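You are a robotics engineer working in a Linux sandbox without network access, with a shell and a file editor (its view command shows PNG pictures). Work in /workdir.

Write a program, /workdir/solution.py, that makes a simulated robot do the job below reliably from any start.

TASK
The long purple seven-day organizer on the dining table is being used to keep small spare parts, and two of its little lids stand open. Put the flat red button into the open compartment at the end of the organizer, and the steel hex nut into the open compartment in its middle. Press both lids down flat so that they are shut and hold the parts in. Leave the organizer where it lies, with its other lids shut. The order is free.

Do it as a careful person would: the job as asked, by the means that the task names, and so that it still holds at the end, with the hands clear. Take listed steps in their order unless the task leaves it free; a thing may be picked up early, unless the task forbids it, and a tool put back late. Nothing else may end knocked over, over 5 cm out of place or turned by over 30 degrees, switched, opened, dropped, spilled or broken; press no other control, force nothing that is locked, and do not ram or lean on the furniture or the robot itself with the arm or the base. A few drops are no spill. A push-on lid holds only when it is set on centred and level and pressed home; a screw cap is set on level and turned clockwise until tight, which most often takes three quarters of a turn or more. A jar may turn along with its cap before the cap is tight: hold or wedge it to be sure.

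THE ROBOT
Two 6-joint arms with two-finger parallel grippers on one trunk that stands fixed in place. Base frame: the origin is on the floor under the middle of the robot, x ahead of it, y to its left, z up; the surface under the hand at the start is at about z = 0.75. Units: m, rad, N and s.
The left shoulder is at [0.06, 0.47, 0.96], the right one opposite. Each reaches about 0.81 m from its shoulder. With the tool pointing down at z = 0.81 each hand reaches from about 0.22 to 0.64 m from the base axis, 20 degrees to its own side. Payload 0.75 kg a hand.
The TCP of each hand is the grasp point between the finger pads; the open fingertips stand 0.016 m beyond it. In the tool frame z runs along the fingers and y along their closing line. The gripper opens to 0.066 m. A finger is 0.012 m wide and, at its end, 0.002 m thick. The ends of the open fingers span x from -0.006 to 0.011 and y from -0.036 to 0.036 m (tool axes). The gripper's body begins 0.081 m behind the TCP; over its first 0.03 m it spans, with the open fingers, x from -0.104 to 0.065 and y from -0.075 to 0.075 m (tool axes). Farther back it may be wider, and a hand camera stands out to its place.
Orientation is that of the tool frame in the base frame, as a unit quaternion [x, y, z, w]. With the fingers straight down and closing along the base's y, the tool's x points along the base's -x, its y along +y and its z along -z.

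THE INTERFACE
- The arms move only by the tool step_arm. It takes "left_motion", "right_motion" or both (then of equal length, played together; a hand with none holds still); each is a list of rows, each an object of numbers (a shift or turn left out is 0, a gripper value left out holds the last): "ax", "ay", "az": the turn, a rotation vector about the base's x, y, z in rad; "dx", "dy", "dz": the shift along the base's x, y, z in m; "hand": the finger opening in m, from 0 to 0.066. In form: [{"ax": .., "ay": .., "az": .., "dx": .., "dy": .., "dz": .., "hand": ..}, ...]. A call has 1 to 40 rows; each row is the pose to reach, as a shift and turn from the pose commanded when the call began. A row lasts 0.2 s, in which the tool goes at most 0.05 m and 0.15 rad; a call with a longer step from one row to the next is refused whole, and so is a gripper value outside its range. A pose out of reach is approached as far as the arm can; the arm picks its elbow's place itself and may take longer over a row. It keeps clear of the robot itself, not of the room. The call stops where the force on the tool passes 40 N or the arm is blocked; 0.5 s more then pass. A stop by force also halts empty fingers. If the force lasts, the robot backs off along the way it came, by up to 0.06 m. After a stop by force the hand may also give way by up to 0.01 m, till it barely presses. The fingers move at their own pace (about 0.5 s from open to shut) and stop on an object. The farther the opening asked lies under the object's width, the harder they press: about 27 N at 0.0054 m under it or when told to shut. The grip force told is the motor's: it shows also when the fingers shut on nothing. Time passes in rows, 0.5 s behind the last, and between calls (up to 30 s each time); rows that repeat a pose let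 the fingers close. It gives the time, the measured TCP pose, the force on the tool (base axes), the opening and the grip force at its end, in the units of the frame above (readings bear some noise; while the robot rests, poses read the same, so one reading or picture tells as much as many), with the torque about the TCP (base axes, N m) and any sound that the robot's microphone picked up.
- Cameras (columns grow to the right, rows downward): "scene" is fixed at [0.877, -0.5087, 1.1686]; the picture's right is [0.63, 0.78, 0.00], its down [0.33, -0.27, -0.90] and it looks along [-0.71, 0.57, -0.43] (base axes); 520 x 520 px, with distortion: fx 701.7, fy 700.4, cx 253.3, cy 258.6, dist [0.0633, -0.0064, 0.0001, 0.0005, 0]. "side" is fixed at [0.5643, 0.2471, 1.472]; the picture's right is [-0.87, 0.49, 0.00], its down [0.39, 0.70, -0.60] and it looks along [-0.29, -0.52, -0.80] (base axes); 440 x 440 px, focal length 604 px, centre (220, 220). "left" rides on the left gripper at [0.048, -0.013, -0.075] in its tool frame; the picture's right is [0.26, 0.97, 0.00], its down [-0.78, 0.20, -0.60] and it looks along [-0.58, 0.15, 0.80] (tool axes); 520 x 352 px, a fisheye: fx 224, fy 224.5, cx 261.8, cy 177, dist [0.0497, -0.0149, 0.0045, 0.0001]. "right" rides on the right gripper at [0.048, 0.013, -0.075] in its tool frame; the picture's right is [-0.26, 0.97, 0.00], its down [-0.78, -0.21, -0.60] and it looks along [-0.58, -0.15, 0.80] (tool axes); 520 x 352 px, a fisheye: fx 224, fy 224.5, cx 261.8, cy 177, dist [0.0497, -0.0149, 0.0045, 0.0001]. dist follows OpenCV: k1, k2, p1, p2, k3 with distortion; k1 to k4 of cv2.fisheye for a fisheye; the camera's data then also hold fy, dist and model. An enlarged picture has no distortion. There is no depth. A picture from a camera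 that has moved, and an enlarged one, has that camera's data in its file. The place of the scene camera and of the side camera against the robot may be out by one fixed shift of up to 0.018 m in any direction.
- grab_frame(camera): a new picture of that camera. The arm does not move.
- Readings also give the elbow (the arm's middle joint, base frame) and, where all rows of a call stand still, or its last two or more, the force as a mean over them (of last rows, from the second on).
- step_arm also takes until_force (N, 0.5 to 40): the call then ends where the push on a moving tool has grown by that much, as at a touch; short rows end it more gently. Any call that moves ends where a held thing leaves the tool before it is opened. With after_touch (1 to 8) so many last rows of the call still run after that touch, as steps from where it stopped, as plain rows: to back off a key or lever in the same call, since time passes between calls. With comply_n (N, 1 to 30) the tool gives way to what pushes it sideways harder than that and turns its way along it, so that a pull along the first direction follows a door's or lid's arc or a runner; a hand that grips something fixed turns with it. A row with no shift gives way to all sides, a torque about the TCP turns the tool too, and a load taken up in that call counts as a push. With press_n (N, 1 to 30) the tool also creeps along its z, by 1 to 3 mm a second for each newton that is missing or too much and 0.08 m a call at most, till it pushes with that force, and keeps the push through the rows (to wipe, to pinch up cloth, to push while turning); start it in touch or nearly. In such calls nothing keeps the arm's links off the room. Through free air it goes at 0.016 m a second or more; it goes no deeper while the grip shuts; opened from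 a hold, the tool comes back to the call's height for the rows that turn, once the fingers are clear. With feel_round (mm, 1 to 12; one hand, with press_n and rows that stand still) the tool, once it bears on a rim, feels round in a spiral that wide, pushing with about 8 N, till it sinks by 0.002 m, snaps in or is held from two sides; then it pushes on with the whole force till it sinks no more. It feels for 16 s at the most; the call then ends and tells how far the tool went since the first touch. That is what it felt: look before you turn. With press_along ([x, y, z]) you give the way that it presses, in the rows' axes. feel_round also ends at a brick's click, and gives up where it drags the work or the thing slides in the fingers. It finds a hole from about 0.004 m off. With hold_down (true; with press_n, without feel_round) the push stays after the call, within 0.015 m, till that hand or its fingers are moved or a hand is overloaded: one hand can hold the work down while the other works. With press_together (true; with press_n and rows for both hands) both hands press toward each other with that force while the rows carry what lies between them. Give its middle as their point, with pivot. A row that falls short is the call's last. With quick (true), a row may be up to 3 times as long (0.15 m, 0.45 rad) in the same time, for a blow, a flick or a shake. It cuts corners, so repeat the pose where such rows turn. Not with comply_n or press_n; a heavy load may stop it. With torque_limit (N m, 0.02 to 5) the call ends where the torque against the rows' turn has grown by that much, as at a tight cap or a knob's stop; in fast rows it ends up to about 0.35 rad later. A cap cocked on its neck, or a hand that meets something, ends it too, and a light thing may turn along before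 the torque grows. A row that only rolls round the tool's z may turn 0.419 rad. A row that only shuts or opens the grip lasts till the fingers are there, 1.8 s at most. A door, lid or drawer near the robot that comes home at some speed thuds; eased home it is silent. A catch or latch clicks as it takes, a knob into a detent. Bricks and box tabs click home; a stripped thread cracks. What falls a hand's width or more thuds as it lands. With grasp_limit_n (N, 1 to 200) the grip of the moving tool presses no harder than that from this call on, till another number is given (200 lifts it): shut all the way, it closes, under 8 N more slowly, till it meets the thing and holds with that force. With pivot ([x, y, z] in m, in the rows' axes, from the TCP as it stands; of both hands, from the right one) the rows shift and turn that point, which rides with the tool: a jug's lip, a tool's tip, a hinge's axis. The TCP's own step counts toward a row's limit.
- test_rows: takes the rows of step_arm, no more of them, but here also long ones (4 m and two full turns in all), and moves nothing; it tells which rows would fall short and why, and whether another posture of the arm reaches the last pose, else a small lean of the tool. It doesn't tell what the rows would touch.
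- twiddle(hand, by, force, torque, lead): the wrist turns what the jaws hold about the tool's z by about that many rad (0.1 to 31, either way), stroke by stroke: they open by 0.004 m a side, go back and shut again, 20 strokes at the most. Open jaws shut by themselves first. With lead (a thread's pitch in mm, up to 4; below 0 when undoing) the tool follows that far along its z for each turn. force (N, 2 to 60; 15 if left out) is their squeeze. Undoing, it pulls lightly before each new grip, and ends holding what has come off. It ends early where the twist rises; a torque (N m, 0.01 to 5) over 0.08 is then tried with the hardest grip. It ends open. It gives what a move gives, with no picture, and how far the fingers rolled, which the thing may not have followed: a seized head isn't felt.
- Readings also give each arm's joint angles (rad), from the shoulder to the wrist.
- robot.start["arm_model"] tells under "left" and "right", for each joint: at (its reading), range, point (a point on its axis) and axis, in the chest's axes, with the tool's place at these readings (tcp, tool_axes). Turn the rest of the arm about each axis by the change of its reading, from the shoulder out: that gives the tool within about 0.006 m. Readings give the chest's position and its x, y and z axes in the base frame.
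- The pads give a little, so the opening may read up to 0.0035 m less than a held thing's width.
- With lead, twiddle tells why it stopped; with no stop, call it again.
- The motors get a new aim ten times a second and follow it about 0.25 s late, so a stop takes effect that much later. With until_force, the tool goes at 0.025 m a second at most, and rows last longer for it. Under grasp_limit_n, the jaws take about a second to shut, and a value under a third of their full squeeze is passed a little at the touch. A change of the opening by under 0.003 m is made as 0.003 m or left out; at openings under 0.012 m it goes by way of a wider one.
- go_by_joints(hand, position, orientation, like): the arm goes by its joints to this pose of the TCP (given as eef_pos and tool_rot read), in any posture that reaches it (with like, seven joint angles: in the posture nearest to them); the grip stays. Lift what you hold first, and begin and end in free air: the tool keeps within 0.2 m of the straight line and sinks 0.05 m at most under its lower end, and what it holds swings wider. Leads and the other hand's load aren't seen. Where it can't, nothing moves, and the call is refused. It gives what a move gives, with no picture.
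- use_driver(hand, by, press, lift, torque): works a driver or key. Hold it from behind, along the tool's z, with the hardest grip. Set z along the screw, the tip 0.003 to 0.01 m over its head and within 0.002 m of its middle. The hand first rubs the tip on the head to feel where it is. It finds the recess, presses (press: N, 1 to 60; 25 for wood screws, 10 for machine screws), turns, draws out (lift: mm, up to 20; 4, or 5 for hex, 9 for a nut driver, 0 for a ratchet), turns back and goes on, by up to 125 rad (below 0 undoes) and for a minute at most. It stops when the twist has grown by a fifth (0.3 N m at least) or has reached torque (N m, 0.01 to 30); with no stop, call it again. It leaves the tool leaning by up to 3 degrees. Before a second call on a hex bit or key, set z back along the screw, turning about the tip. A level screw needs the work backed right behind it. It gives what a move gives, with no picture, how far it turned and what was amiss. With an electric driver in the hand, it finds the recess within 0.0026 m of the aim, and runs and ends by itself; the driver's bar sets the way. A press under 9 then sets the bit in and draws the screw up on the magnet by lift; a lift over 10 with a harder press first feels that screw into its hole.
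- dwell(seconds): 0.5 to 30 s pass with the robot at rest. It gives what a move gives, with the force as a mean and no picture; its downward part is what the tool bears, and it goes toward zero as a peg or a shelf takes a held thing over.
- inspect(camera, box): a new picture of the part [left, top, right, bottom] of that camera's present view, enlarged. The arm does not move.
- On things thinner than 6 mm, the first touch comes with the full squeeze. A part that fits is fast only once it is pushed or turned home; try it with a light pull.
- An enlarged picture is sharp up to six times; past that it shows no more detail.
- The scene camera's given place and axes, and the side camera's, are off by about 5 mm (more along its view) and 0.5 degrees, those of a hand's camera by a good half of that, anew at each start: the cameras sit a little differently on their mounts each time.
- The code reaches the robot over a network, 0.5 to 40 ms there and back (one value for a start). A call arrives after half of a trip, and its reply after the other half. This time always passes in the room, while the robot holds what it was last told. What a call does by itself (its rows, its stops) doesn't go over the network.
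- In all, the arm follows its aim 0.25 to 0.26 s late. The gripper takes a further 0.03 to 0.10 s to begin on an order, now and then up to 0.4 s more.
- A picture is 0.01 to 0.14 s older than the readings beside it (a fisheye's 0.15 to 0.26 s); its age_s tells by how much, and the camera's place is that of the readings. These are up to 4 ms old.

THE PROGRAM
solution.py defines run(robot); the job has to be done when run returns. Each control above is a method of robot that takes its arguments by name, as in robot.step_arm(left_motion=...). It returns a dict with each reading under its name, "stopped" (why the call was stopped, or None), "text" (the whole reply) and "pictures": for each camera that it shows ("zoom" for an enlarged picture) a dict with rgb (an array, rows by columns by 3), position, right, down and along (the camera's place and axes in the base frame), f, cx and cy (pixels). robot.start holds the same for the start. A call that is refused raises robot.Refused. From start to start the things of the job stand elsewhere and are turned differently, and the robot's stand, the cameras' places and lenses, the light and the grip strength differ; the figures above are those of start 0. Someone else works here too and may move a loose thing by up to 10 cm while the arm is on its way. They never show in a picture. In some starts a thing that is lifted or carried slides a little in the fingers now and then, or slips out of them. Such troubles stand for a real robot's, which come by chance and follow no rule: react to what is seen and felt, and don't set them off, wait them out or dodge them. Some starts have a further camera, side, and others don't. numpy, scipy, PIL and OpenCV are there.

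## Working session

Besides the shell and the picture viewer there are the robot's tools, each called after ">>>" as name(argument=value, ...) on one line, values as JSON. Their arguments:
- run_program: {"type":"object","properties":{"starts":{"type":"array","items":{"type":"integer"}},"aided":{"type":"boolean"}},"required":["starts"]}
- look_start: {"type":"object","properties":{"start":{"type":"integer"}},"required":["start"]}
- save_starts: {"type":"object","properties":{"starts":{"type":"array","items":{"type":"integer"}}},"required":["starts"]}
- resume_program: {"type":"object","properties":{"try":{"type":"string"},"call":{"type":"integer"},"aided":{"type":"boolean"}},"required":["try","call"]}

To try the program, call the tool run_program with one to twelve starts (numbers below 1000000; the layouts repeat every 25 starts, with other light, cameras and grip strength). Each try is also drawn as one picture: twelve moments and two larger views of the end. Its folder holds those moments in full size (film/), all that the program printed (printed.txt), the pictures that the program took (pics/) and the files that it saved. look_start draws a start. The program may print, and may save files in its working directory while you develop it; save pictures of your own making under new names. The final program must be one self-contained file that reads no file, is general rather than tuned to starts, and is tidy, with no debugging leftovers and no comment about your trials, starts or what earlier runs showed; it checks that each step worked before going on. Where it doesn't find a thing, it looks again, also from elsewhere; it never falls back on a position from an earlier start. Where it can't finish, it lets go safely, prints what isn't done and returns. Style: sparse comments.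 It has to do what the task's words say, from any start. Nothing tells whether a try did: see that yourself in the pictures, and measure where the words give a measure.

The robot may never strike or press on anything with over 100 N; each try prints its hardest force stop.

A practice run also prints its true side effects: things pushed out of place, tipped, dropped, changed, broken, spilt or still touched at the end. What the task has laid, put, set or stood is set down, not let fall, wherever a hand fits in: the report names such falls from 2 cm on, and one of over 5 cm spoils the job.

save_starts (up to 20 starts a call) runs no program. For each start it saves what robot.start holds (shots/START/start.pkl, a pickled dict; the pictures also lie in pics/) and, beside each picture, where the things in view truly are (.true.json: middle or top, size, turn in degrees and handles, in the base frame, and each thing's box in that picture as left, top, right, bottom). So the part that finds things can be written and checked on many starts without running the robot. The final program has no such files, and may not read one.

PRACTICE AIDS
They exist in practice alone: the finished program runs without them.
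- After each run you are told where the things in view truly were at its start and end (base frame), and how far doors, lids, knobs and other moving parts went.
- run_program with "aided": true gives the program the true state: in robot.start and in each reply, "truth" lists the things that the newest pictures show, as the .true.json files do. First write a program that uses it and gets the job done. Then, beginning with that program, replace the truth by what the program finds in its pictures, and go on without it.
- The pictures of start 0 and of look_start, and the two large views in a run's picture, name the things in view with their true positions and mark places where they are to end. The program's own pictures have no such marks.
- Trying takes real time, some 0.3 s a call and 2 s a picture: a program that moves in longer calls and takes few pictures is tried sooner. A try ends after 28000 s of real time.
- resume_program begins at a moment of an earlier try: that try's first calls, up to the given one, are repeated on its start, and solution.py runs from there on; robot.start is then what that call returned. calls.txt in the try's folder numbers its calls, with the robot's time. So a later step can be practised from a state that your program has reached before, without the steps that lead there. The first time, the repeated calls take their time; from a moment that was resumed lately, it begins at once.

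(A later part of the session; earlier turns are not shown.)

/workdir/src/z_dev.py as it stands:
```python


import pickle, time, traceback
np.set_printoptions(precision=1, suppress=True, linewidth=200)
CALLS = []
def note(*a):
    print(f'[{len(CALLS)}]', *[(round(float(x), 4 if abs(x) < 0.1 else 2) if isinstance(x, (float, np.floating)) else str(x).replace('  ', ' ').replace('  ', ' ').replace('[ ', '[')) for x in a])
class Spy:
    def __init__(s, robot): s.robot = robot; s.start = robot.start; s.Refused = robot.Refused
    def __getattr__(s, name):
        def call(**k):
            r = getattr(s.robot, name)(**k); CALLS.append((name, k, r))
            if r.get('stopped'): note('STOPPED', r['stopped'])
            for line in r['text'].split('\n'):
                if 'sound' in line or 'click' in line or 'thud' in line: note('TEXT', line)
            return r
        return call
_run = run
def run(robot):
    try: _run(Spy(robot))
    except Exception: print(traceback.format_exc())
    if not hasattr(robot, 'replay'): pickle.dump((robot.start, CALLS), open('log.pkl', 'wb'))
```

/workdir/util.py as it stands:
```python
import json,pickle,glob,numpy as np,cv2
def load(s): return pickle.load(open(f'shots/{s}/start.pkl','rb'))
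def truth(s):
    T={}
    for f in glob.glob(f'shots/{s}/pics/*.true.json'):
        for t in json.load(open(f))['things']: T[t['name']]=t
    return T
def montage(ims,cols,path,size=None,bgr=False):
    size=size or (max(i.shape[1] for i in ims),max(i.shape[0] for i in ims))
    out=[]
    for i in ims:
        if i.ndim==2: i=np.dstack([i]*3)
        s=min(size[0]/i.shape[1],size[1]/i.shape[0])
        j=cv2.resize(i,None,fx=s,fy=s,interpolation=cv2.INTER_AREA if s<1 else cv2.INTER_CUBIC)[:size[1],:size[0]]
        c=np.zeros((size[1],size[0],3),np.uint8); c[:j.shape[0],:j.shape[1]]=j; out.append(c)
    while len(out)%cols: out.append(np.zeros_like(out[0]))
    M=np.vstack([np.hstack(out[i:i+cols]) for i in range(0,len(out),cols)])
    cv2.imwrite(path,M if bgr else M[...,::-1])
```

```bash
cd /workdir && cat src/d_job.py
```

```text
# ---------------------------------------------------------------- the job

def leaning(yaw, lean_x, lean_y):
    """The tool pointing down, turned by yaw, its tips then swung toward x and y (degrees)."""
    return turn(np.array([lean_y, -lean_x, 0]) * DEG) @ turn(yaw * DEG * UP) @ DOWN


def hand_points(opening):
    near = [wire(s, 1.5 * MM) for s in blades(opening)]
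    return np.vstack(near + [wire(s, 12 * MM) for s in fingers(opening)[2:] + GRIPPER_BODY])


def seat(R, points, cell, spare):
    """Lowest place of the tips, in the organizer's frame, that keeps the points off the cell's walls."""
    P = points @ R.T
    for z in np.arange(CELL_FLOOR + 0.5 * MM - P[:, 2].min(), 0.06, 0.5 * MM):
        height = P[:, 2] + z
        sunk, beside = P[height < 24.5 * MM], P[height < LID_TOP + 0.5 * MM]
        if not len(sunk):
            return cell_middle(cell) + z * UP - [*P[np.argmin(P[:, 2]), :2], 0]
        by_lid = (height < 0.082) & (np.abs(P[:, 1]) < 0.025)
        lid_room = 23.5 * MM + (height[by_lid] - HINGE[2]).clip(0) * np.tan((LID_OPEN - 90) * DEG) - P[by_lid, 0]
        low = np.array([-21 * MM - sunk[:, 0].min(),
                        max(-16.5 * MM - sunk[:, 1].min(), -19.2 * MM - beside[:, 1].min())])
        high = np.array([min(21 * MM - sunk[:, 0].max(), lid_room.min()),
                         min(16.5 * MM - sunk[:, 1].max(), 19.2 * MM - beside[:, 1].max())])
        if (high - low).min() >= 2 * spare:
            return cell_middle(cell) + np.r_[(low + high) / 2, z]


class Job:
    WIDE = (130, 0, 400, 270)
    CLOSE = (190, 50, 330, 190)

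    def __init__(self, robot):
        self.robot, self.belief = robot, Belief()
        self.hands = [Hand(robot, side, self.belief) for side in ('left', 'right')]
        self.lids = None
        self.button = Part('red button', 22 * MM, 4 * MM)
        self.nut = Part('hex nut', 19 * MM, 10 * MM, hole=10 * MM)

    @property
    def frame(self):
        return self.belief.organizer()

    # -- looking

    def search_organizer(self, view, lid_sets):
        """The organizer's pose as this picture shows it, its lids, and the share of edges that agree."""
        best = (0, None, None)
        for place, lids in spot_organizer(view, np.array([0.48, 0, TABLE_Z]), 0.4, np.arange(0, 360, 6) * DEG, lid_sets):
            seen, _, share, count = fit_organizer(view, np.eye(4), inv(place) @ view.pose, lids,
                                                  [0.02, 0.02, 0.01, 0.02, 0.02, 0.1], (10, 6, 4, 3))
            if share > 0.7 and count > max(best[0], 250):
                best = (count, place @ inv(seen), lids)
        return best[1:]

    def first_look(self):
        sets = [[LID_OPEN * (k in (MIDDLE, end)) for k in range(7)] for end in (6, 0)]
        for camera in ('scene', 'side'):
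            if camera in self.robot.start['pictures']:
                view = View(self.robot.start['pictures'][camera])
                place, self.lids = self.search_organizer(view, sets)
                if place is not None:
                    self.belief.set_organizer(place, [0.012, 0.012, 0.012, 0.7 * DEG])
                    self.belief.x[2] = TABLE_Z
                    return
        raise Trouble('the organizer was not found')

    def look(self, hand, part=WIDE, wide_search=False):
        """A picture from the hand; where it shows the organizer, the hand's pose is corrected by it."""
        view = hand.picture(part)
        if hand.held is not None:
            view.screens.append(apply(inv(hand.mount) @ hand.held, box((-12, 12), (-12, 12), (0, 10))))
        spread = [8 * MM] * 3 + [3 * DEG] * 3
        guess = inv(self.frame) @ hand.tip
        fit = fit_organizer(view, guess, hand.mount, self.lids, spread, (12, 8, 6, 4, 3))
        if fit[2] < 0.8:
            fit = max(fit, fit_organizer(view, guess, hand.mount, self.lids, spread), key=lambda f: f[2])
        if (fit[2] < 0.7 and fit[3] > 0) or wide_search:
            yaws = self.belief.x[3] + np.arange(-12, 13, 3) * DEG
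            for place, _ in spot_organizer(view, self.frame[:3, 3], 0.24, yaws, [self.lids])[:2]:
                fit = max(fit, fit_organizer(view, inv(place) @ hand.tip, hand.mount, self.lids, spread,
                                             (14, 10, 6, 4, 3)), key=lambda f: f[3])
        seen, cov, share, count = fit
        view.fixed = share > 0.65 and count > 90
        note('look', hand.side, 'share', share, count, 'jump', gap(guess, seen)[:3] / MM, gap(guess, seen)[3:] / DEG,
             'tip', seen[:3, 3] / MM)
        if view.fixed:
            self.belief.observe(hand.side, hand.read, seen, cov)
            view.pose = hand.tip @ hand.mount
        return view

    def find(self, part, view, middle, half):
        spread = [3 * MM, 3 * MM, 3 * MM, 1e-4, 1e-4, 0.15 if part.hole else 1e-4]
        for score, place in part.spot(view, middle, half):
            place, share, count = part.fit(view, place, spread)
            note('find', part.name, score, share, count, apply(inv(self.frame), place[:3, 3]) / MM)
            if score > 0.12 and share > 0.7 and count > 30:
                return place
        return None

    # -- moving

    def obstacles(self):
        """The organizer, and room for whatever stands behind it, in the organizer's frame."""
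        return [planes(s) for s in organizer(self.lids) + [box((95, 400), (-400, 400), (0, 90))]]

    def room(self, T, points, obstacles=None):
        return clearance(obstacles or self.obstacles(), apply(inv(self.frame) @ T, points))

    def travel(self, hand, goal, opening=None, speed=0.12):
        """To the goal, over the organizer where the straight way is not free."""
        start, obstacles = hand.tip, self.obstacles()
        points = hand_points(max(hand.opening, opening or 0))
        need = min(12 * MM, 0.7 * self.room(start, points), 0.7 * self.room(goal, points))
        for height in [0] + list(np.arange(0.05, 0.16, 0.015)):
            level = self.frame[2, 3] + height
            way = [start] + [shifted(T, (level - T[2, 3]) * UP) for T in (start, goal) if T[2, 3] < level] + [goal]
            if all(self.room(between(A, B, t), points, obstacles) > need
                   for A, B in zip(way, way[1:]) for t in np.linspace(0, 1, 16)):
                break
        return hand.move(way[1:], speed, opening)

    def park(self, hand):
        goal = pose(DOWN, (0.30, np.sign(hand.points[0, 1]) * 0.33, self.frame[2, 3] + 0.22))
        if norm(gap(hand.tip, goal)[:3]) > 0.04:
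            self.travel(hand, goal)

    def use(self, hand):
        for other in self.hands:
            if other is not hand:
                self.park(other)

    def least_lean(self, hand, spot, yaw=0):
        """A reachable pose of the tips at spot that leans away from the shoulder as little as it can."""
        out = (spot - hand.points[1])[:2]
        for lean in range(0, 52, 2):
            T = pose(self.frame[:3, :3] @ leaning(yaw, *(lean * self.frame[:2, :2].T @ out / norm(out))), spot)
            if hand.stretch(T) < hand.STRETCH - 2 * MM:
                break
        return T, lean

    def survey(self, hand):
        spot = apply(self.frame, [-0.05, 0, 0.17]) + [0, np.sign(hand.points[0, 1]) * 0.13, 0]
        self.use(hand)
        self.travel(hand, self.least_lean(hand, spot)[0], WIDE_OPEN)
        hand.calibrate()
        view = self.look(hand, None, wide_search=True)
        for part in (self.button, self.nut):
            place = self.find(part, view, apply(self.frame, [-0.05, 0, 0]), 0.3)
            if place is not None:
                part.place = place

    # -- picking

    def plan_grasp(self, hand, part):
        """Cheapest (cost, pose, opening) with both fingertips level on the table beside the part."""
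        own = np.arctan2(part.place[1, 0], part.place[0, 0]) / DEG + 30 if part.hole else 0
        out = part.place[:2, 3] - hand.points[1, :2]
        outward = np.arctan2(out[1], out[0]) / DEG
        options = []
        for yaw in own + np.arange(0, 360, 60 if part.hole else 15):
            twisted = abs((yaw - outward + 180) % 360 - 180)
            for lean in range(0, 44, 4):
                R = turn(yaw * DEG * UP) @ leaning(0, lean, 0)
                low = np.array([5 * MM, 0, 0]) @ R.T
                T = pose(R, part.place[:3, 3] - [*(low[:2] * min(1, lean / 30)), low[2]])
                if twisted < 130 and max(hand.stretch(shifted(T, z * UP)) for z in (0, 0.05)) < hand.STRETCH:
                    options += [(lean + 0.1 * twisted + extra, T, part.width + gape)
                                for gape, extra in ((14 * MM, 0), (8 * MM, 12))]
        obstacles = self.obstacles()
        for cost, T, opening in sorted(options, key=lambda o: o[0]):
            points = hand_points(opening)
            if min(self.room(shifted(T, z * UP), points, obstacles) for z in (0, 0.012, 0.025, 0.05)) > 4 * MM \
                    and hand.reaches(T):
                return cost, T, opening
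        return None

    def refit(self, hand, part, level):
        """Measures the part afresh in an enlarged picture."""
        view = hand.picture(self.CLOSE)
        place = self.find(part, view, np.r_[part.place[:2, 3], level], 0.02)
        if place is not None:
            part.place = place
        return place is not None

    def pick(self, hand, part):
        self.use(hand)
        for _ in range(4):
            plan = self.plan_grasp(hand, part)
            if plan is None:
                return False
            _, grasp, opening = plan
            self.travel(hand, shifted(grasp, 0.05 * UP), opening)
            hand.calibrate()
            place = self.find(part, self.look(hand), part.place[:3, 3], 0.12)
            if place is None:
                part.place = None
                return False
            moved, part.place = norm((place - part.place)[:2, 3]), place
            if moved < 0.02:
                break
        if not self.refit(hand, part, part.place[2, 3]):
            return False
        _, grasp, opening = self.plan_grasp(hand, part)
        offset = grasp[:3, 3] - part.place[:3, 3]
        hand.move([shifted(grasp, 0.04 * UP), shifted(grasp, 0.016 * UP)], 0.05, opening)
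        self.look(hand)
        if not self.refit(hand, part, part.place[2, 3]):
            return False
        grasp = pose(grasp[:3, :3], part.place[:3, 3] + offset)
        hand.move([shifted(grasp, 6 * MM * UP)], 0.03, fine=True)
        note('above', gap(grasp, hand.tip)[:3] / MM, gap(grasp, hand.tip)[3:] / DEG)
        hand.settle(shifted(grasp, 5 * MM * UP), 1.6 * MM, 2)
        hand.move([shifted(grasp, -3 * MM * UP)], 0.02, fine=True, touching=True)
        note('down', gap(grasp, hand.tip)[:3] / MM, gap(grasp, hand.tip)[3:] / DEG, hand.reply[hand.side + '_contact_force'])
        self.refit(hand, part, part.place[2, 3])
        note('in tip', apply(inv(hand.tip), part.place[:3, 3]) / MM)
        hand.grip(0.0)
        note('grip', hand.opening, hand.reply[hand.side + '_finger_force'])
        hand.held = inv(hand.tip) @ part.place
        hand.held[1, 3] = 0
        hand.move([shifted(hand.tip, 0.015 * UP)], 0.03)
        return self.holds(hand, part)

    def holds(self, hand, part):
        if hand.opening < part.width - 6 * MM:
            hand.held = None
            return False
        view = hand.picture(self.CLOSE)
        place, share, count = part.fit(view, hand.tip @ hand.held, [2 * MM] * 3 + [0.05, 0.05, 0.15 if part.hole else 1e-4])
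        note('held', hand.opening, share, count, (inv(hand.tip) @ place)[:3, 3] / MM)
        if share > 0.6:
            hand.held = inv(hand.tip) @ place
        return True

    # -- placing

    def plan_seat(self, hand, part, cell, held):
        """Cheapest (cost, pose in the organizer's frame), the fingers closing across the organizer."""
        points = np.vstack([hand_points(part.width + 3 * MM), apply(held, part.rim())])
        options = []
        for yaw in (90, -90):
            for lean_x in range(4, 36, 4):
                for lean_y in range(-32, 36, 4):
                    R = leaning(yaw, lean_x, lean_y)
                    if hand.stretch(self.frame @ pose(R, cell_middle(cell) + 0.02 * UP)) < hand.STRETCH:
                        T = pose(R, seat(R, points, cell, 1.5 * MM))
                        fall = apply(T @ held, part.height / 2 * UP)[2] - part.height / 2 - CELL_FLOOR
                        tilt = np.arccos((T @ held)[2, 2].clip(-1, 1)) / DEG
                        twisted = (self.frame @ T)[1, 0] * hand.points[0, 1] < 0
                        options.append((2 * fall / MM + 0.3 * np.hypot(lean_x, lean_y) + 0.2 * tilt + 6 * twisted, T))
        for cost, T in sorted(options, key=lambda o: o[0]):
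            if self.room(self.frame @ T, wire(GRIPPER_BODY[1], 0.01)) > 5 * MM and hand.reaches(self.frame @ T):
                return cost, T
        return None

    def put(self, hand, part, cell):
        _, T = self.plan_seat(hand, part, cell, hand.held)
        R = T[:3, :3]
        note('seat', T[:3, 3] / MM, R[:, 2])

        def aim():
            points = np.vstack([hand_points(part.width + 3 * MM), apply(hand.held, part.rim())])
            now = (inv(self.frame) @ hand.tip)[:3, :3]
            return pose(now, seat(now, points, cell, 1.5 * MM)), (points @ now.T)[:, 2].min()

        lowest = (np.vstack([hand_points(part.width), apply(hand.held, part.rim())]) @ R.T)[:, 2].min()
        over = pose(R, np.r_[T[:2, 3], LID_TOP + 12 * MM - lowest])
        hand.move([shifted(hand.tip, (self.frame[2, 3] + 0.04 - hand.tip[2, 3]) * UP)], 0.05)
        self.travel(hand, self.frame @ shifted(over, [-0.045, 0, 3 * MM]), speed=0.08)
        self.look(hand)
        if not self.holds(hand, part):
            return False
        hand.move([self.frame @ over], 0.05)
        for height in (LID_TOP + 3 * MM, 21 * MM):
            self.look(hand)
            if not self.holds(hand, part):
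                return False
            T, lowest = aim()
            goal = self.frame @ pose(T[:3, :3], np.r_[T[:2, 3], max(T[2, 3], height - lowest)])
            hand.move([goal], 0.03, fine=True)
            note('step', gap(goal, hand.tip)[:3] / MM)
            hand.settle(goal, 1 * MM, 2)
        self.look(hand)
        T, lowest = aim()
        hand.move([self.frame @ T], 0.02, fine=True, touching=True)
        note('seated', T[:3, 3] / MM, gap(self.frame @ T, hand.tip)[:3] / MM)
        self.look(hand)
        self.holds(hand, part)
        note('part at', apply(inv(self.frame) @ hand.tip, hand.held[:3, 3]) / MM)
        hand.grip(part.width + 3 * MM)
        hand.held = None
        self.look(hand)
        hand.move([shifted(hand.tip, 0.004 * UP), shifted(hand.tip, 0.035 * UP)], 0.03)
        self.look(hand)
        return True

    # -- lids

    def lid_pose(self, hand, cell, angle, off=0.0):
        """The shut fingers against the lid's back while it stands at this angle."""
        a = angle * DEG
        along, outward = np.array([-np.cos(a), 0, np.sin(a)]), np.array([np.sin(a), 0, np.cos(a)])
        radius = np.interp(angle, (0, LID_OPEN), (39 * MM, 45 * MM))
        corner = cell_middle(cell) + HINGE + radius * along + (2.3 * MM + off) * outward
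        T, lean = self.least_lean(hand, apply(self.frame, corner + [0.015 * np.sin(a) + 0.005, 0, 0]))
        R = self.frame[:3, :3].T @ T[:3, :3]
        P = np.vstack([wire(s, 1 * MM) for s in blades(0)]) @ R.T
        P -= P[np.argmin(P @ outward + 0.8 * P[:, 2])] * [1, 0, 1]
        origin = corner - (np.vstack([wire(s, 1 * MM) for s in blades(0)]) @ R.T - P)[0]
        on_lid = P @ along < 58 * MM - radius
        return self.frame @ pose(R, origin - (P[on_lid] @ outward).min() * outward), lean

    def shut(self, cell):
        hand = min(self.hands, key=lambda h: self.lid_pose(h, cell, LID_OPEN)[1])
        self.use(hand)
        behind, lean = self.lid_pose(hand, cell, LID_OPEN, 8 * MM)
        note('lid', hand.side, lean)
        self.travel(hand, shifted(behind, 0.035 * UP), 0.0)
        self.look(hand)
        hand.move([self.lid_pose(hand, cell, LID_OPEN, 8 * MM)[0]], 0.04)
        self.look(hand)
        for angles in ((110, 100, 90, 80), (70, 60, 50, 40), (30, 20, 10)):
            hand.move([self.lid_pose(hand, cell, a)[0] for a in angles], 0.04, touching=True)
            self.lids[cell] = angles[-1]
            self.look(hand)
            note('arc', angles[-1], hand.reply[hand.side + '_contact_force'], hand.reply['text'].count('ound'))
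        down = self.lid_pose(hand, cell, 0)[0]
        hand.move([down], 0.02, fine=True, touching=True)
        self.lids[cell] = 0
        for k in range(6):
            self.look(hand)
            note('press', gap(down, hand.tip)[:3] / MM, gap(down, hand.tip)[3:] / DEG, hand.reply[hand.side + '_contact_force'],
                 hand.reply[hand.side + '_moment'], (hand.ik(hand.command, hand.q) - hand.q) * 1000, [k for k in hand.reply if 'sound' in k or 'click' in k])
            if not hand.send([shifted(hand.command, -4 * MM * UP)] * 2):
                break
        hand.move([shifted(hand.tip, 0.05 * UP)], 0.05)
        self.look(hand)

    def run(self):
        self.first_look()
        end = 6 if self.lids[6] else 0
        for hand in self.hands:
            self.survey(hand)
        for part, cell in ((self.nut, MIDDLE), (self.button, end)):
            for _ in range(2):
                if part.place is None:
                    for hand in self.hands:
                        self.survey(hand)
                costs = []
                for hand in self.hands:
                    grasp = self.plan_grasp(hand, part)
                    place = grasp and self.plan_seat(hand, part, cell, inv(grasp[1]) @ part.place)
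                    costs.append(grasp[0] + place[0] if place else np.inf)
                note('costs', part.name, np.array(costs))
                hand = self.hands[int(np.argmin(costs))]
                if self.pick(hand, part) and self.put(hand, part, cell):
                    break
            self.shut(cell)
        for hand in self.hands:
            self.park(hand)


def run(robot):
    Job(robot).run()
```

>>> run_program(starts=[1])

```text
start 1: the program ran to its end; ended at 140 s after 128 calls; force stops 0; side effects: none; picture: runs/005_start1/film.png
truly, at the start (base frame, m): lost button middle [0.396, 0.079, 0.752], turned -129.0 degrees; sunday cell of the evening pill organizer top [0.46, -0.023, 0.752], turned -90.0 degrees; hex nut middle [0.389, -0.21, 0.755], turned -20.0 degrees; wednesday cell of the evening pill organizer top [0.46, -0.131, 0.752], turned -90.0 degrees; sunday lid of the evening pill organizer middle [0.495, -0.023, 0.802], turned to 110.0 degrees (shut 0.0, open 110.0); wednesday lid of the evening pill organizer middle [0.495, -0.131, 0.802], turned to 110.0 degrees (shut 0.0, open 110.0); friday lid of the evening pill organizer middle [0.455, -0.203, 0.776], turned to -0.0 degrees (shut 0.0, open 110.0); thursday lid of the evening pill organizer middle [0.455, -0.167, 0.776], turned to -0.0 degrees (shut 0.0, open 110.0); saturday lid of the evening pill organizer middle [0.455, -0.239, 0.776], turned to -0.0 degrees (shut 0.0, open 110.0); tuesday lid of the evening pill organizer middle [0.455, -0.095, 0.776], turned to -0.0 degrees (shut 0.0, open 110.0); evening pill organizer middle [0.46, -0.131, 0.762], turned -90.0 degrees; monday lid of the evening pill organizer middle [0.455, -0.059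, 0.776], turned to -0.0 degrees (shut 0.0, open 110.0); fork middle [0.45, -0.411, 0.752], turned 0.0 degrees; apple middle [0.653, -0.122, 0.788], turned -91.0 degrees; bunch of keys middle [0.57, 0.25, 0.753], turned -90.0 degrees; fruit bowl middle [0.7, -0.15, 0.788], turned -90.0 degrees
truly, at the end (base frame, m): lost button middle [0.473, -0.008, 0.755], turned -173.0 degrees; sunday cell of the evening pill organizer top [0.468, -0.006, 0.752], turned -90.0 degrees; hex nut middle [0.47, -0.116, 0.758], turned 60.0 degrees; wednesday cell of the evening pill organizer top [0.468, -0.114, 0.752], turned -90.0 degrees; sunday lid of the evening pill organizer middle [0.463, -0.006, 0.776], turned to -0.0 degrees (shut 0.0, open 110.0); wednesday lid of the evening pill organizer middle [0.463, -0.114, 0.776], turned to -0.0 degrees (shut 0.0, open 110.0); saturday lid of the evening pill organizer middle [0.464, -0.222, 0.776], turned to -0.0 degrees (shut 0.0, open 110.0); friday lid of the evening pill organizer middle [0.464, -0.186, 0.776], turned to -0.0 degrees (shut 0.0, open 110.0); fork middle [0.45, -0.411, 0.752], turned 0.0 degrees; thursday lid of the evening pill organizer middle [0.463, -0.15, 0.776], turned to -0.0 degrees (shut 0.0, open 110.0); evening pill organizer middle [0.468, -0.114, 0.762], turned -90.0 degrees; bunch of keys middle [0.57, 0.25, 0.753], turned -90.0 degrees; tuesday lid of the evening pill organizer middle [0.463, -0.078, 0.776], turned to -0.0 degrees (shut 0.0, open 110.0); monday lid of the evening pill organizer middle [0.463, -0.042, 0.776], turned to -0.0 degrees (shut 0.0, open 110.0); sausage middle [0.511, -0.609, 0.767]; dinner plate middle [0.51, -0.611, 0.763], turned -90.0 degrees
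truly, parts that move: sunday lid of the evening pill organizer turns from 0 (shut) to 110 (open) degrees: 110 at the start, -0 to 110 on the way, -0 at the end; wednesday lid of the evening pill organizer turns from 0 (shut) to 110 (open) degrees: 110 at the start, -0 to 110 on the way, -0 at the end; friday lid of the evening pill organizer turns from 0 (shut) to 110 (open) degrees: -0 at the start, -0 to -0 on the way, -0 at the end; thursday lid of the evening pill organizer turns from 0 (shut) to 110 (open) degrees: -0 at the start, -0 to -0 on the way, -0 at the end; saturday lid of the evening pill organizer turns from 0 (shut) to 110 (open) degrees: -0 at the start, -0 to -0 on the way, -0 at the end; tuesday lid of the evening pill organizer turns from 0 (shut) to 110 (open) degrees: -0 at the start, -0 to -0 on the way, -0 at the end; monday lid of the evening pill organizer turns from 0 (shut) to 110 (open) degrees: -0 at the start, -0 to -0 on the way, -0 at the end
look left share 0.9 269 jump [-0.9 0.3 0.1] [0.1 -0.6 0.4] tip [3. 105.6 35.5]
[91] held 0.02 1.0 44 [1.9 0.4 1.5]
[92] step [0.2 -0.4 1.7]
[94] look left share 0.89 268 jump [-0.3 0.4 -0. ] [-0. -0.5 0.1] tip [3.8 106.3 26.5]
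[95] seated [4.1 106.1 16.7] [-0.7 1.1 2. ]
[96] look left share 0.82 258 jump [-0.5 0.1 0.5] [0.1 -0.1 0.1] tip [2.9 107.3 19.2]
[97] held 0.02 0.93 39 [1.5 0.3 1.3]
[97] part at [3.8 108.2 17.4]
[99] look left share 0.82 300 jump [-0.8 0.4 0.3] [0. 0.1 0.2] tip [2.3 107.4 18.1]
[101] look left share 0.92 330 jump [0.4 -0.7 -0. ] [0.1 0.1 0. ] tip [5.3 105.7 55.6]
[102] lid right 20
[104] look right share 0.95 135 jump [-3.4 -8.7 2.2] [0.6 -0.4 -0.9] tip [66.6 97.1 50.3]
[106] look right share 0.95 77 jump [-0.1 0. -0.1] [-0.2 0.6 0. ] tip [81.5 105.7 27.6]
[108] look right share 0.57 159 jump [-1.5 -1.3 1.9] [1.4 -0.2 1.2] tip [31.3 111.5 78.1]
[108] arc 80 [25.5, 23.8, -2.4] 0
[110] look right share 0.72 212 jump [1.7 -0. -2. ] [-0.4 0.5 -0.5] tip [7.2 112.9 59.4]
[110] arc 40 [23.4, 24.6, -2.3] 0
[112] look right share 0.9 175 jump [0.1 0.5 -0.1] [-0.3 -0.3 0.1] tip [-7.3 111.2 37.4]
[112] arc 10 [6.0, 6.4, 5.5] 0
[114] look right share 0.75 159 jump [-0.5 -0.1 -1. ] [-0.6 -0.8 0.9] tip [-7.6 109.9 29.6]
[114] press [2.6 1.9 2.3] [0.3 -0.7 0.7] [-21.6, -22.4, 1.2] [0.22, -0.33, 0.01] [-2.9 28.6 -56.3 1.6 33.5 2.9] []
[116] look right share 0.76 161 jump [-0.2 -0.2 -0.4] [-0.4 -0.5 0.6] tip [-7.5 110. 29.2]
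[116] press [2.7 2. 1.7] [0.2 -0.9 0.9] [-13.4, -13.9, 5.5] [-0.36, 0.21, 0.08] [-2.9 32. -51.4 1. 26.3 2.6] []
[118] look right share 0.78 163 jump [-1.8 -1.4 -0.6] [-0.4 -0. 0.4] tip [-7.4 110.1 28.8]
[118] press [3.1 2.4 1.4] [0.5 -1.3 0.9] [0.4, 1.1, 8.3] [-0.36, 0.27, 0.05] [-1.8 37.2 -49. -0.6 29.5 2.3] []
[119] TEXT heard: click
[120] look right share 0.94 189 jump [-1. -1.1 0.9] [0.2 0.1 -0.2] tip [-7.2 110. 27.8]
[120] press [3.2 2.2 -0.5] [0.5 -1.3 0.8] [-22.0, -22.7, 9.4] [0.2, -0.22, -0.01] [-1.7 32.2 -33.4 -0.5 18.8 2. ] []
[122] look right share 0.88 177 jump [-0.7 -0.9 0.3] [0.7 0.2 -0.4] tip [-7.1 109.9 27.6]
[122] press [3.2 2.1 -0.4] [0.8 -1.4 0.6] [-8.7, -8.2, 12.4] [-0.28, 0.23, 0.02] [-1.6 36. -27.7 -0.4 11.3 1.7] []
[124] look right share 0.87 175 jump [-0.4 -0.9 0.2] [0.4 0.3 -0.2] tip [-7.1 109.9 27.5]
[124] press [3.1 2.1 -0.4] [1.1 -1.5 0.6] [-9.2, -10.1, 13.2] [-0.42, 0.3, 0.01] [-2. 41.4 -25.2 -0.4 6.1 1.4] []
[127] look right share 0.94 410 jump [-0.7 -1.6 -0.5] [0.1 1.1 -0. ] tip [-2.6 111.5 81.4]
```

View /workdir/runs/005_start1/film.png

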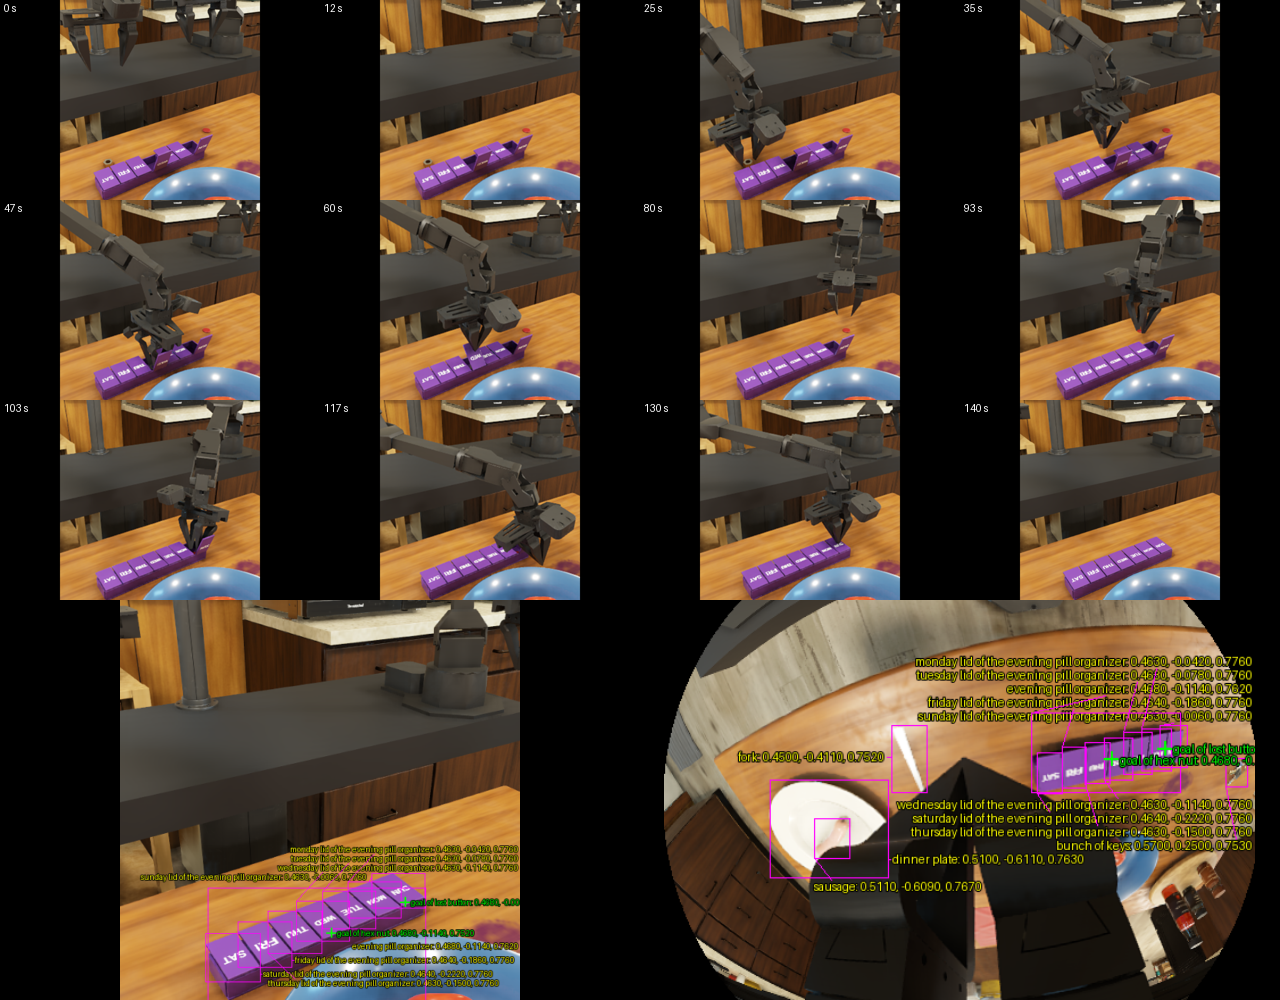

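```bash
cd /workdir && cat runs/005_start1/printed.txt | head -90; ls runs/005_start1 runs/005_start1/pics | head -100 | tr '\n' ' '
```

```text
[3] mount left [46.3 -14.1 -88.2] 0.93
[4] look left share 0.94 686 jump [10.2 -13.3 0.4] [0.9 -2.7 -2.4] tip [-40.5 117.2 176.3]
[4] find red button 0.49 0.97 62 [-64.7 209.5 -0. ]
[4] find hex nut 0.32 0.63 38 [-70.2 -80.4 0.6]
[4] find hex nut 0.11 0.36 26 [8.2 23.8 -0.2]
[4] find hex nut 0.1 0.26 19 [89.2 178.8 -0.4]
[4] find hex nut 0.0853 0.44 32 [8. 60.9 -0.4]
[7] mount right [50.9 11.4 -93.2] 0.97
[8] look right share 0.95 590 jump [1.4 6.1 -1.7] [-0.2 -0.6 0.6] tip [-54.6 -121.7 167. ]
[8] find red button 0.17 0.56 24 [212.6 -5.2 2.5]
[8] find red button 0.1 0.42 22 [225.7 -4.2 -1.3]
[8] find red button 0.0609 0.56 36 [249.8 -2. 0.1]
[8] find red button 0.0572 0.34 22 [38.8 124.1 1.1]
[8] find hex nut 0.68 0.88 63 [-70.8 -79.3 0.9]
[8] costs hex nut [inf 19.6]
[10] look right share 0.96 190 jump [-5. 2.9 0.8] [0.1 -0.8 0.1] tip [-75.6 -79.7 47.6]
[10] find hex nut 0.79 0.99 71 [-71.8 -79. 2.3]
[11] find hex nut 0.78 1.0 72 [-71.3 -79. 1.8]
[13] look right share 0.96 188 jump [-0.9 -0.4 0.3] [0.1 0.1 -0. ] tip [-74.2 -78.3 19.6]
[14] find hex nut 0.74 1.0 72 [-71.6 -78.8 1.4]
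[15] above [-0.1 1.1 7. ] [0. -0. 0.2]
[17] down [-0.7 -0.3 -1.3] [-0. 0.1 0.2] [-12.7, -9.6, 11.2]
[18] find hex nut 0.71 1.0 72 [-71.2 -78.9 1.2]
[18] in tip [-1.2 0.1 -1.1]
[19] grip 0.018 32.7
[21] held 0.018 1.0 56 [-0.5 0.1 -1.4]
[21] seat [1.6 -0.6 9.4] [0.1 0. -1. ]
[24] look right share 0.81 237 jump [-0.6 0.9 -0.4] [0.1 -0.1 -0.1] tip [-45.7 -1.2 38.5]
[25] held 0.018 1.0 56 [-0.5 0.1 -1.4]
[27] look right share 0.87 248 jump [-0.5 -0.5 0.5] [-0.1 -0.3 -0.2] tip [1.1 0.2 39.6]
[28] held 0.018 0.96 54 [-0.6 0.1 -1.3]
[29] step [0.1 -0.5 1.2]
[31] look right share 0.83 232 jump [0.2 0.6 -0.7] [0. -0.1 -0. ] tip [2.1 -0.3 30.9]
[32] held 0.018 1.0 56 [-0.6 0.1 -1.3]
[33] step [-0.6 -0.1 1.1]
[35] look right share 0.84 223 jump [0.1 -0.1 -0.1] [0. -0. 0.1] tip [1.1 -1.3 21.6]
[36] seated [1.6 -0.7 9.4] [-0.4 -0.6 0.1]
[37] look right share 0.79 180 jump [-0.2 -0.3 -0.1] [0. -0.1 0. ] tip [1. -1.5 9.4]
[38] held 0.018 1.0 56 [-0.8 0.2 -1.2]
[38] part at [0.8 -0.7 10.6]
[40] look right share 0.78 193 jump [0.6 0.2 -0. ] [0.1 -0.2 -0.1] tip [1.9 -1.2 9.5]
[42] look right share 0.93 308 jump [0. -0.1 0.2] [-0.1 0.1 -0.1] tip [2.7 -0.9 48.3]
[42] lid right 0
[44] look right share 0.97 388 jump [0.7 -1.5 -0.4] [-0.4 -0.4 -0.6] tip [63.9 -0.8 91. ]
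[46] look right share 0.98 316 jump [0.1 0.1 0.2] [-0.1 -0. 0.1] tip [61.6 1.1 67.1]
[48] look right share 0.95 503 jump [0.3 0.4 -0.4] [-0. -0.1 0.2] tip [25.1 1.8 68.9]
[48] arc 80 [22.9, 17.2, -2.3] 0
[50] look right share 0.86 439 jump [0.2 0. -0.2] [0.2 0.3 0.2] tip [1.2 0.9 55. ]
[50] arc 40 [20.2, 15.9, -4.3] 0
[52] look right share 0.82 269 jump [-0.2 -0.2 0.2] [0.1 -0.1 0.2] tip [-10.1 0.9 35.4]
[52] arc 10 [-0.1, -1.2, 3.5] 0
[54] look right share 0.83 248 jump [0.8 0.2 -0.3] [-0. 0.9 0.2] tip [-16.9 2.2 28.6]
[54] press [3. 2.2 1.4] [-0.6 0.7 0.5] [16.0, 12.0, 7.3] [-0.21, 0.32, -0.01] [2.3 19.1 -14.2 1.9 14. 4.6] []
[56] look right share 0.91 277 jump [-0.8 -0.1 0.2] [0.1 -0.4 -0. ] tip [-17. 2.2 28.7]
[56] press [3.2 2.2 1.3] [-0.6 0.3 0.6] [10.8, 6.7, 10.6] [-0.22, 0.34, 0.04] [1.7 26.1 -13.1 5.8 9.4 4.3] []
[58] look right share 0.9 270 jump [-0.3 0.1 0.1] [0.1 -0.4 -0.1] tip [-17.1 2.2 28. ]
[58] press [3. 2.2 0.7] [-0.5 0.1 0.6] [5.1, 1.0, 12.6] [-0.28, 0.41, 0.05] [2. 33.5 -15.1 6. 5.8 4.1] []
[59] TEXT heard: click
[60] look right share 0.93 273 jump [-0.5 -0.4 -0.1] [0. -0.3 -0. ] tip [-17.2 2.2 27.1]
[60] press [2.9 2.3 -0.2] [-0.3 -0.2 0.5] [2.1, 1.2, 16.6] [-0.32, 0.4, 0.01] [1.8 40.4 -16.5 6. 4.4 3.8] []
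[62] look right share 0.95 279 jump [-0.8 -0.7 0.3] [0. -0.2 0. ] tip [-17.2 2.2 27.1]
[62] press [3. 2.4 -0.3] [-0.1 -0.4 0.5] [-2.3, -4.2, 19.9] [-0.36, 0.41, 0.03] [2.5 47.7 -16.8 4.4 2.1 3.5] []
[64] look right share 0.96 284 jump [-1.1 -1. 0.3] [0. -0.1 0. ] tip [-17.2 2.2 27.1]
[64] press [3. 2.4 -0.4] [0.1 -0.7 0.5] [-1.5, -2.3, 23.8] [-0.35, 0.46, 0.04] [2.3 54.6 -15.9 4.5 -0.4 3.2] []
[67] look right share 0.92 567 jump [-0.2 -1.2 -0.1] [-0. 0.6 -0.1] tip [-14.8 2.8 76.7]
[67] costs red button [35.7 58.5]
[70] look left share 1.0 118 jump [-9.1 1.8 2.2] [0.5 -1.2 -2.5] tip [-82.2 212.8 48.1]
[70] find red button 0.48 0.72 46 [-66.4 209.9 0. ]
[71] find red button 0.53 0.89 57 [-66. 209.8 -0.2]
[73] look left share 1.0 30 jump [-0.3 0.6 -1. ] [0.3 -0.1 -0.2] tip [-69.2 213. 11.6]
[74] find red button 0.46 0.88 56 [-64.9 209.7 0.7]
[75] above [-0.7 0.3 5.3] [0.3 0.3 -0.3]
[76] down [0.4 -1. 3.7] [-0.2 -0. -0.4] [-12.8, 14.3, 14.5]
[77] find red button 0.47 0.91 58 [-64.9 209.7 1.3]
[77] in tip [1. 0.4 3.1]
[78] grip 0.02 33.2
[80] held 0.02 1.0 41 [1.3 0.4 2.4]
[80] seat [3.9 106.9 16.5] [0.2 -0.3 -0.9]
[83] look left share 0.76 410 jump [-4.4 -5. -0.9] [-0.3 -0.7 0.7] tip [-48.9 104.1 42.6]
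[84] held 0.02 0.88 37 [1.9 0.5 1.7]
[86] look left share 0.95 254 jump [0.3 0.8 -0.8] [0.4 -1.8 0.5] tip [5.9 107.8 42.8]
[87] held 0.02 1.0 43 [1.9 0.3 1.4]
[88] step [1.1 0.4 1.9]
[90] look left share 0.9 269 jump [-0.9 0.3 0.1] [0.1 -0.6 0.4] tip [3. 105.6 35.5]
[91] held 0.02 1.0 44 [1.9 0.4 1.5]
[92] step [0.2 -0.4 1.7]
[94] look left share 0.89 268 jump [-0.3 0.4 -0. ] [-0. -0.5 0.1] tip [3.8 106.3 26.5]
[95] seated [4.1 106.1 16.7] [-0.7 1.1 2. ]
[96] look left share 0.82 258 jump [-0.5 0.1 0.5] [0.1 -0.1 0.1] tip [2.9 107.3 19.2]
[97] held 0.02 0.93 39 [1.5 0.3 1.3]
runs/005_start1: calls.txt film film.png pics printed.txt solution.py  runs/005_start1/pics: 000_left.json 000_left.png 000_right.json 000_right.png 000_scene.json 000_scene.png 000_side.json 000_side.png 004_zoom.json 004_zoom.png 005_left.json 005_left.png 009_zoom.json 009_zoom.png 010_right.json 010_right.png 013_zoom.json 013_zoom.png 014_zoom.json 014_zoom.png 016_zoom.json 016_zoom.png 017_zoom.json 017_zoom.png 022_zoom.json 022_zoom.png 026_zoom.json 026_zoom.png 030_zoom.json 030_zoom.png 031_zoom.json 031_zoom.png 033_zoom.json 033_zoom.png 034_zoom.json 034_zoom.png 037_zoom.json 037_zoom.png 038_zoom.json 038_zoom.png 042_zoom.json 042_zoom.png 044_zoom.json 044_zoom.png 045_zoom.json 045_zoom.png 048_zoom.json 048_zoom.png 050_zoom.json 050_zoom.png 053_zoom.json 053_zoom.png 055_zoom.json 055_zoom.png 057_zoom.json 057_zoom.png 060_zoom.json 060_zoom.png 062_zoom.json 062_zoom.png 064_zoom.json 064_zoom.png 066_zoom.json 066_zoom.png 069_zoom.json 069_zoom.png 071_zoom.json 071_zoom.png 073_zoom.json 073_zoom.png 075_zoom.json 075_zoom.png 079_zoom.json 079_zoom.png 083_zoom.json 083_zoom.png 084_zoom.json 084_zoom.png 086_zoom.json 086_zoom.png 087_zoom.json 087_zoom.png 091_zoom.json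 091_zoom.png 094_zoom.json 094_zoom.png 098_zoom.json 098_zoom.png 099_zoom.json 099_zoom.png 101_zoom.json 
```

```bash
cd /workdir && sed -i "s/if not hasattr(robot, 'replay')/if getattr(robot, 'replay', None) is not True/" src/z_dev.py && cat > mont.py <<'E'
import sys,glob,cv2
from util import montage
run=sys.argv[1]; idx=[int(a) for a in sys.argv[2:]]
fs=sorted(f for f in glob.glob(f'runs/{run}/pics/*.png') if not f.split('/')[-1].startswith('000'))
ims=[]
for i in idx:
    im=cv2.imread(fs[i]); cv2.putText(im,f'{i} '+fs[i].split('/')[-1][:3],(5,25),0,0.8,(0,255,255),2); ims.append(im)
montage(ims,4,'m.png',(360,360),bgr=True); print(len(fs))
E
ls runs/005_start1/pics/*.png | wc -l; sed -n 40,52p runs/005_start1/calls.txt | cut -c1-200; python3 mont.py 005_start1 20 21 22 23 24 25 26 31 -14 -13 -12 -11 -10 -9 -8 -7
```

```text
66
40 46.8 s inspect
41 49.3 s step_arm
42 49.3 s inspect
43 53.8 s step_arm
44 53.8 s inspect
45 55.6 s step_arm
46 55.6 s inspect
47 58.2 s step_arm
48 58.2 s inspect
49 60.2 s step_arm
50 60.3 s inspect
51 62.1 s step_arm
52 62.1 s inspect
62
```

View /workdir/m.png

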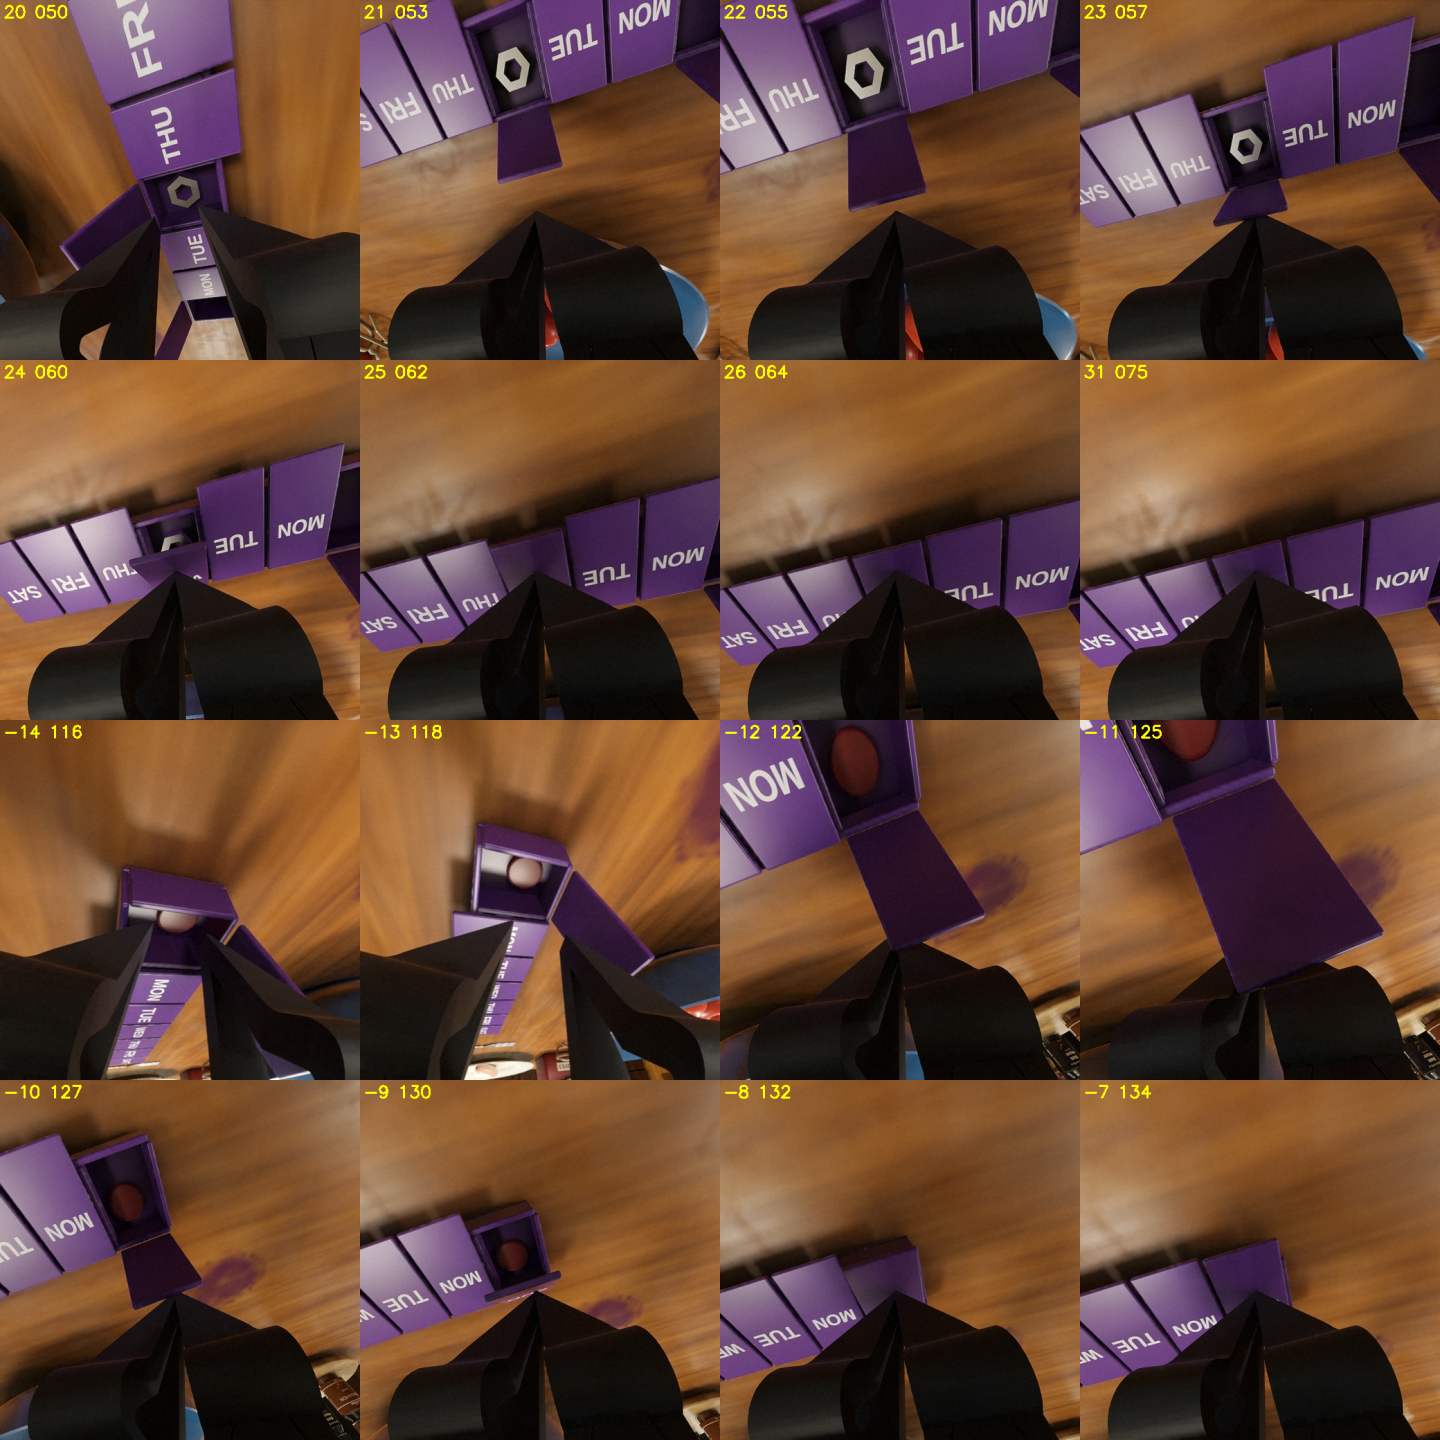

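```bash
cd /workdir && ls runs/*/log.pkl; cat > an7.py <<'E'
import pickle,numpy as np,solution as S,sys
from solution import *
np.set_printoptions(precision=3,suppress=True,linewidth=200)
L=pickle.load(open(sys.argv[1],'rb'))
print(type(L),len(L))
E
for f in runs/*/log.pkl; do python3 an7.py $f; done; sed -n 1,30p an5.py
```

```text
runs/002_start0/log.pkl
runs/003_start1/log.pkl
runs/003_start8/log.pkl
runs/004_start0/log.pkl
<class 'list'> 13
<class 'list'> 114
<class 'list'> 114
<class 'list'> 49
from vis import *; from util import *; import vis,sys,time
from scipy.optimize import least_squares
np.set_printoptions(precision=2,suppress=True,linewidth=200)
ANG=np.array([0,0,0,110,0,0,110.])
D=pickle.load(open('D.pkl','rb')); D=[d for i,d in enumerate(D) if i%2==0 or 'dist' in d[0].pic]
keys=list(DIM)
for it in range(3):
    obs=[fit_box(v,M,H,w,ANG,[8*MM]*3+[0.07]*3,(6,4,3)) for v,M,H,w in D]
    print(np.mean([o[2] for o in obs]))
    p=np.array([DIM[k] for k in keys],float)
    for _ in range(3):
        A=np.eye(len(p))*1.0;b=np.zeros(len(p))
        for (v,M,_,w),(H,_,_,(uv,tgt,r,P,n,rim)) in zip(D,obs):
            def res(x):
                S=np.array(organizer(ANG,dict(zip(keys,p+x[6:])))); i,a,b=P[:,9:12].astype(int).T; Y=S[i,a]+(S[i,b]-S[i,a])*P[:,14:15]
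                return ((v.project(apply(inv(H@twist(x[:6])@M),Y))-tgt)*n).sum(1)
            x=np.zeros(6+len(p)); r=res(x); J=np.array([(res(x+d)-r)/1e-5 for d in np.eye(len(x))*1e-5]).T
            sw=1/np.sqrt(1+(r/1.5)**2); J=J*sw[:,None]; r=r*sw
            Q,_=np.linalg.qr(J[:,:6]); Jd=J[:,6:]-Q@(Q.T@J[:,6:]); A+=Jd.T@Jd; b+=Jd.T@r
        p-=np.linalg.solve(A,b)
    DIM.update(zip(keys,p)); print({k:round(float(x),2) for k,x in DIM.items()})
```

```bash
cd /workdir && cat > an7.py <<'E'
import pickle,numpy as np,solution as S,sys
from solution import *
np.set_printoptions(precision=3,suppress=True,linewidth=200)
L=pickle.load(open('runs/003_start1/log.pkl','rb'))
for e in L[:4]:
    print(type(e), [ (type(x), list(x)[:14] if isinstance(x,dict) else x) for x in e] if isinstance(e,(tuple,list)) else list(e))
print(L[0][-1]['text'][:1500] if isinstance(L[0],(tuple,list)) else '')
E
python3 an7.py | cut -c1-900
```

```text
<class 'dict'> ['tag', 'r']
<class 'dict'> ['tag', 'side', 'p', 'R', 'r']
<class 'dict'> ['tag', 'side', 'p', 'R', 'r']
<class 'dict'> ['tag', 'side', 'p', 'R', 'r']
```

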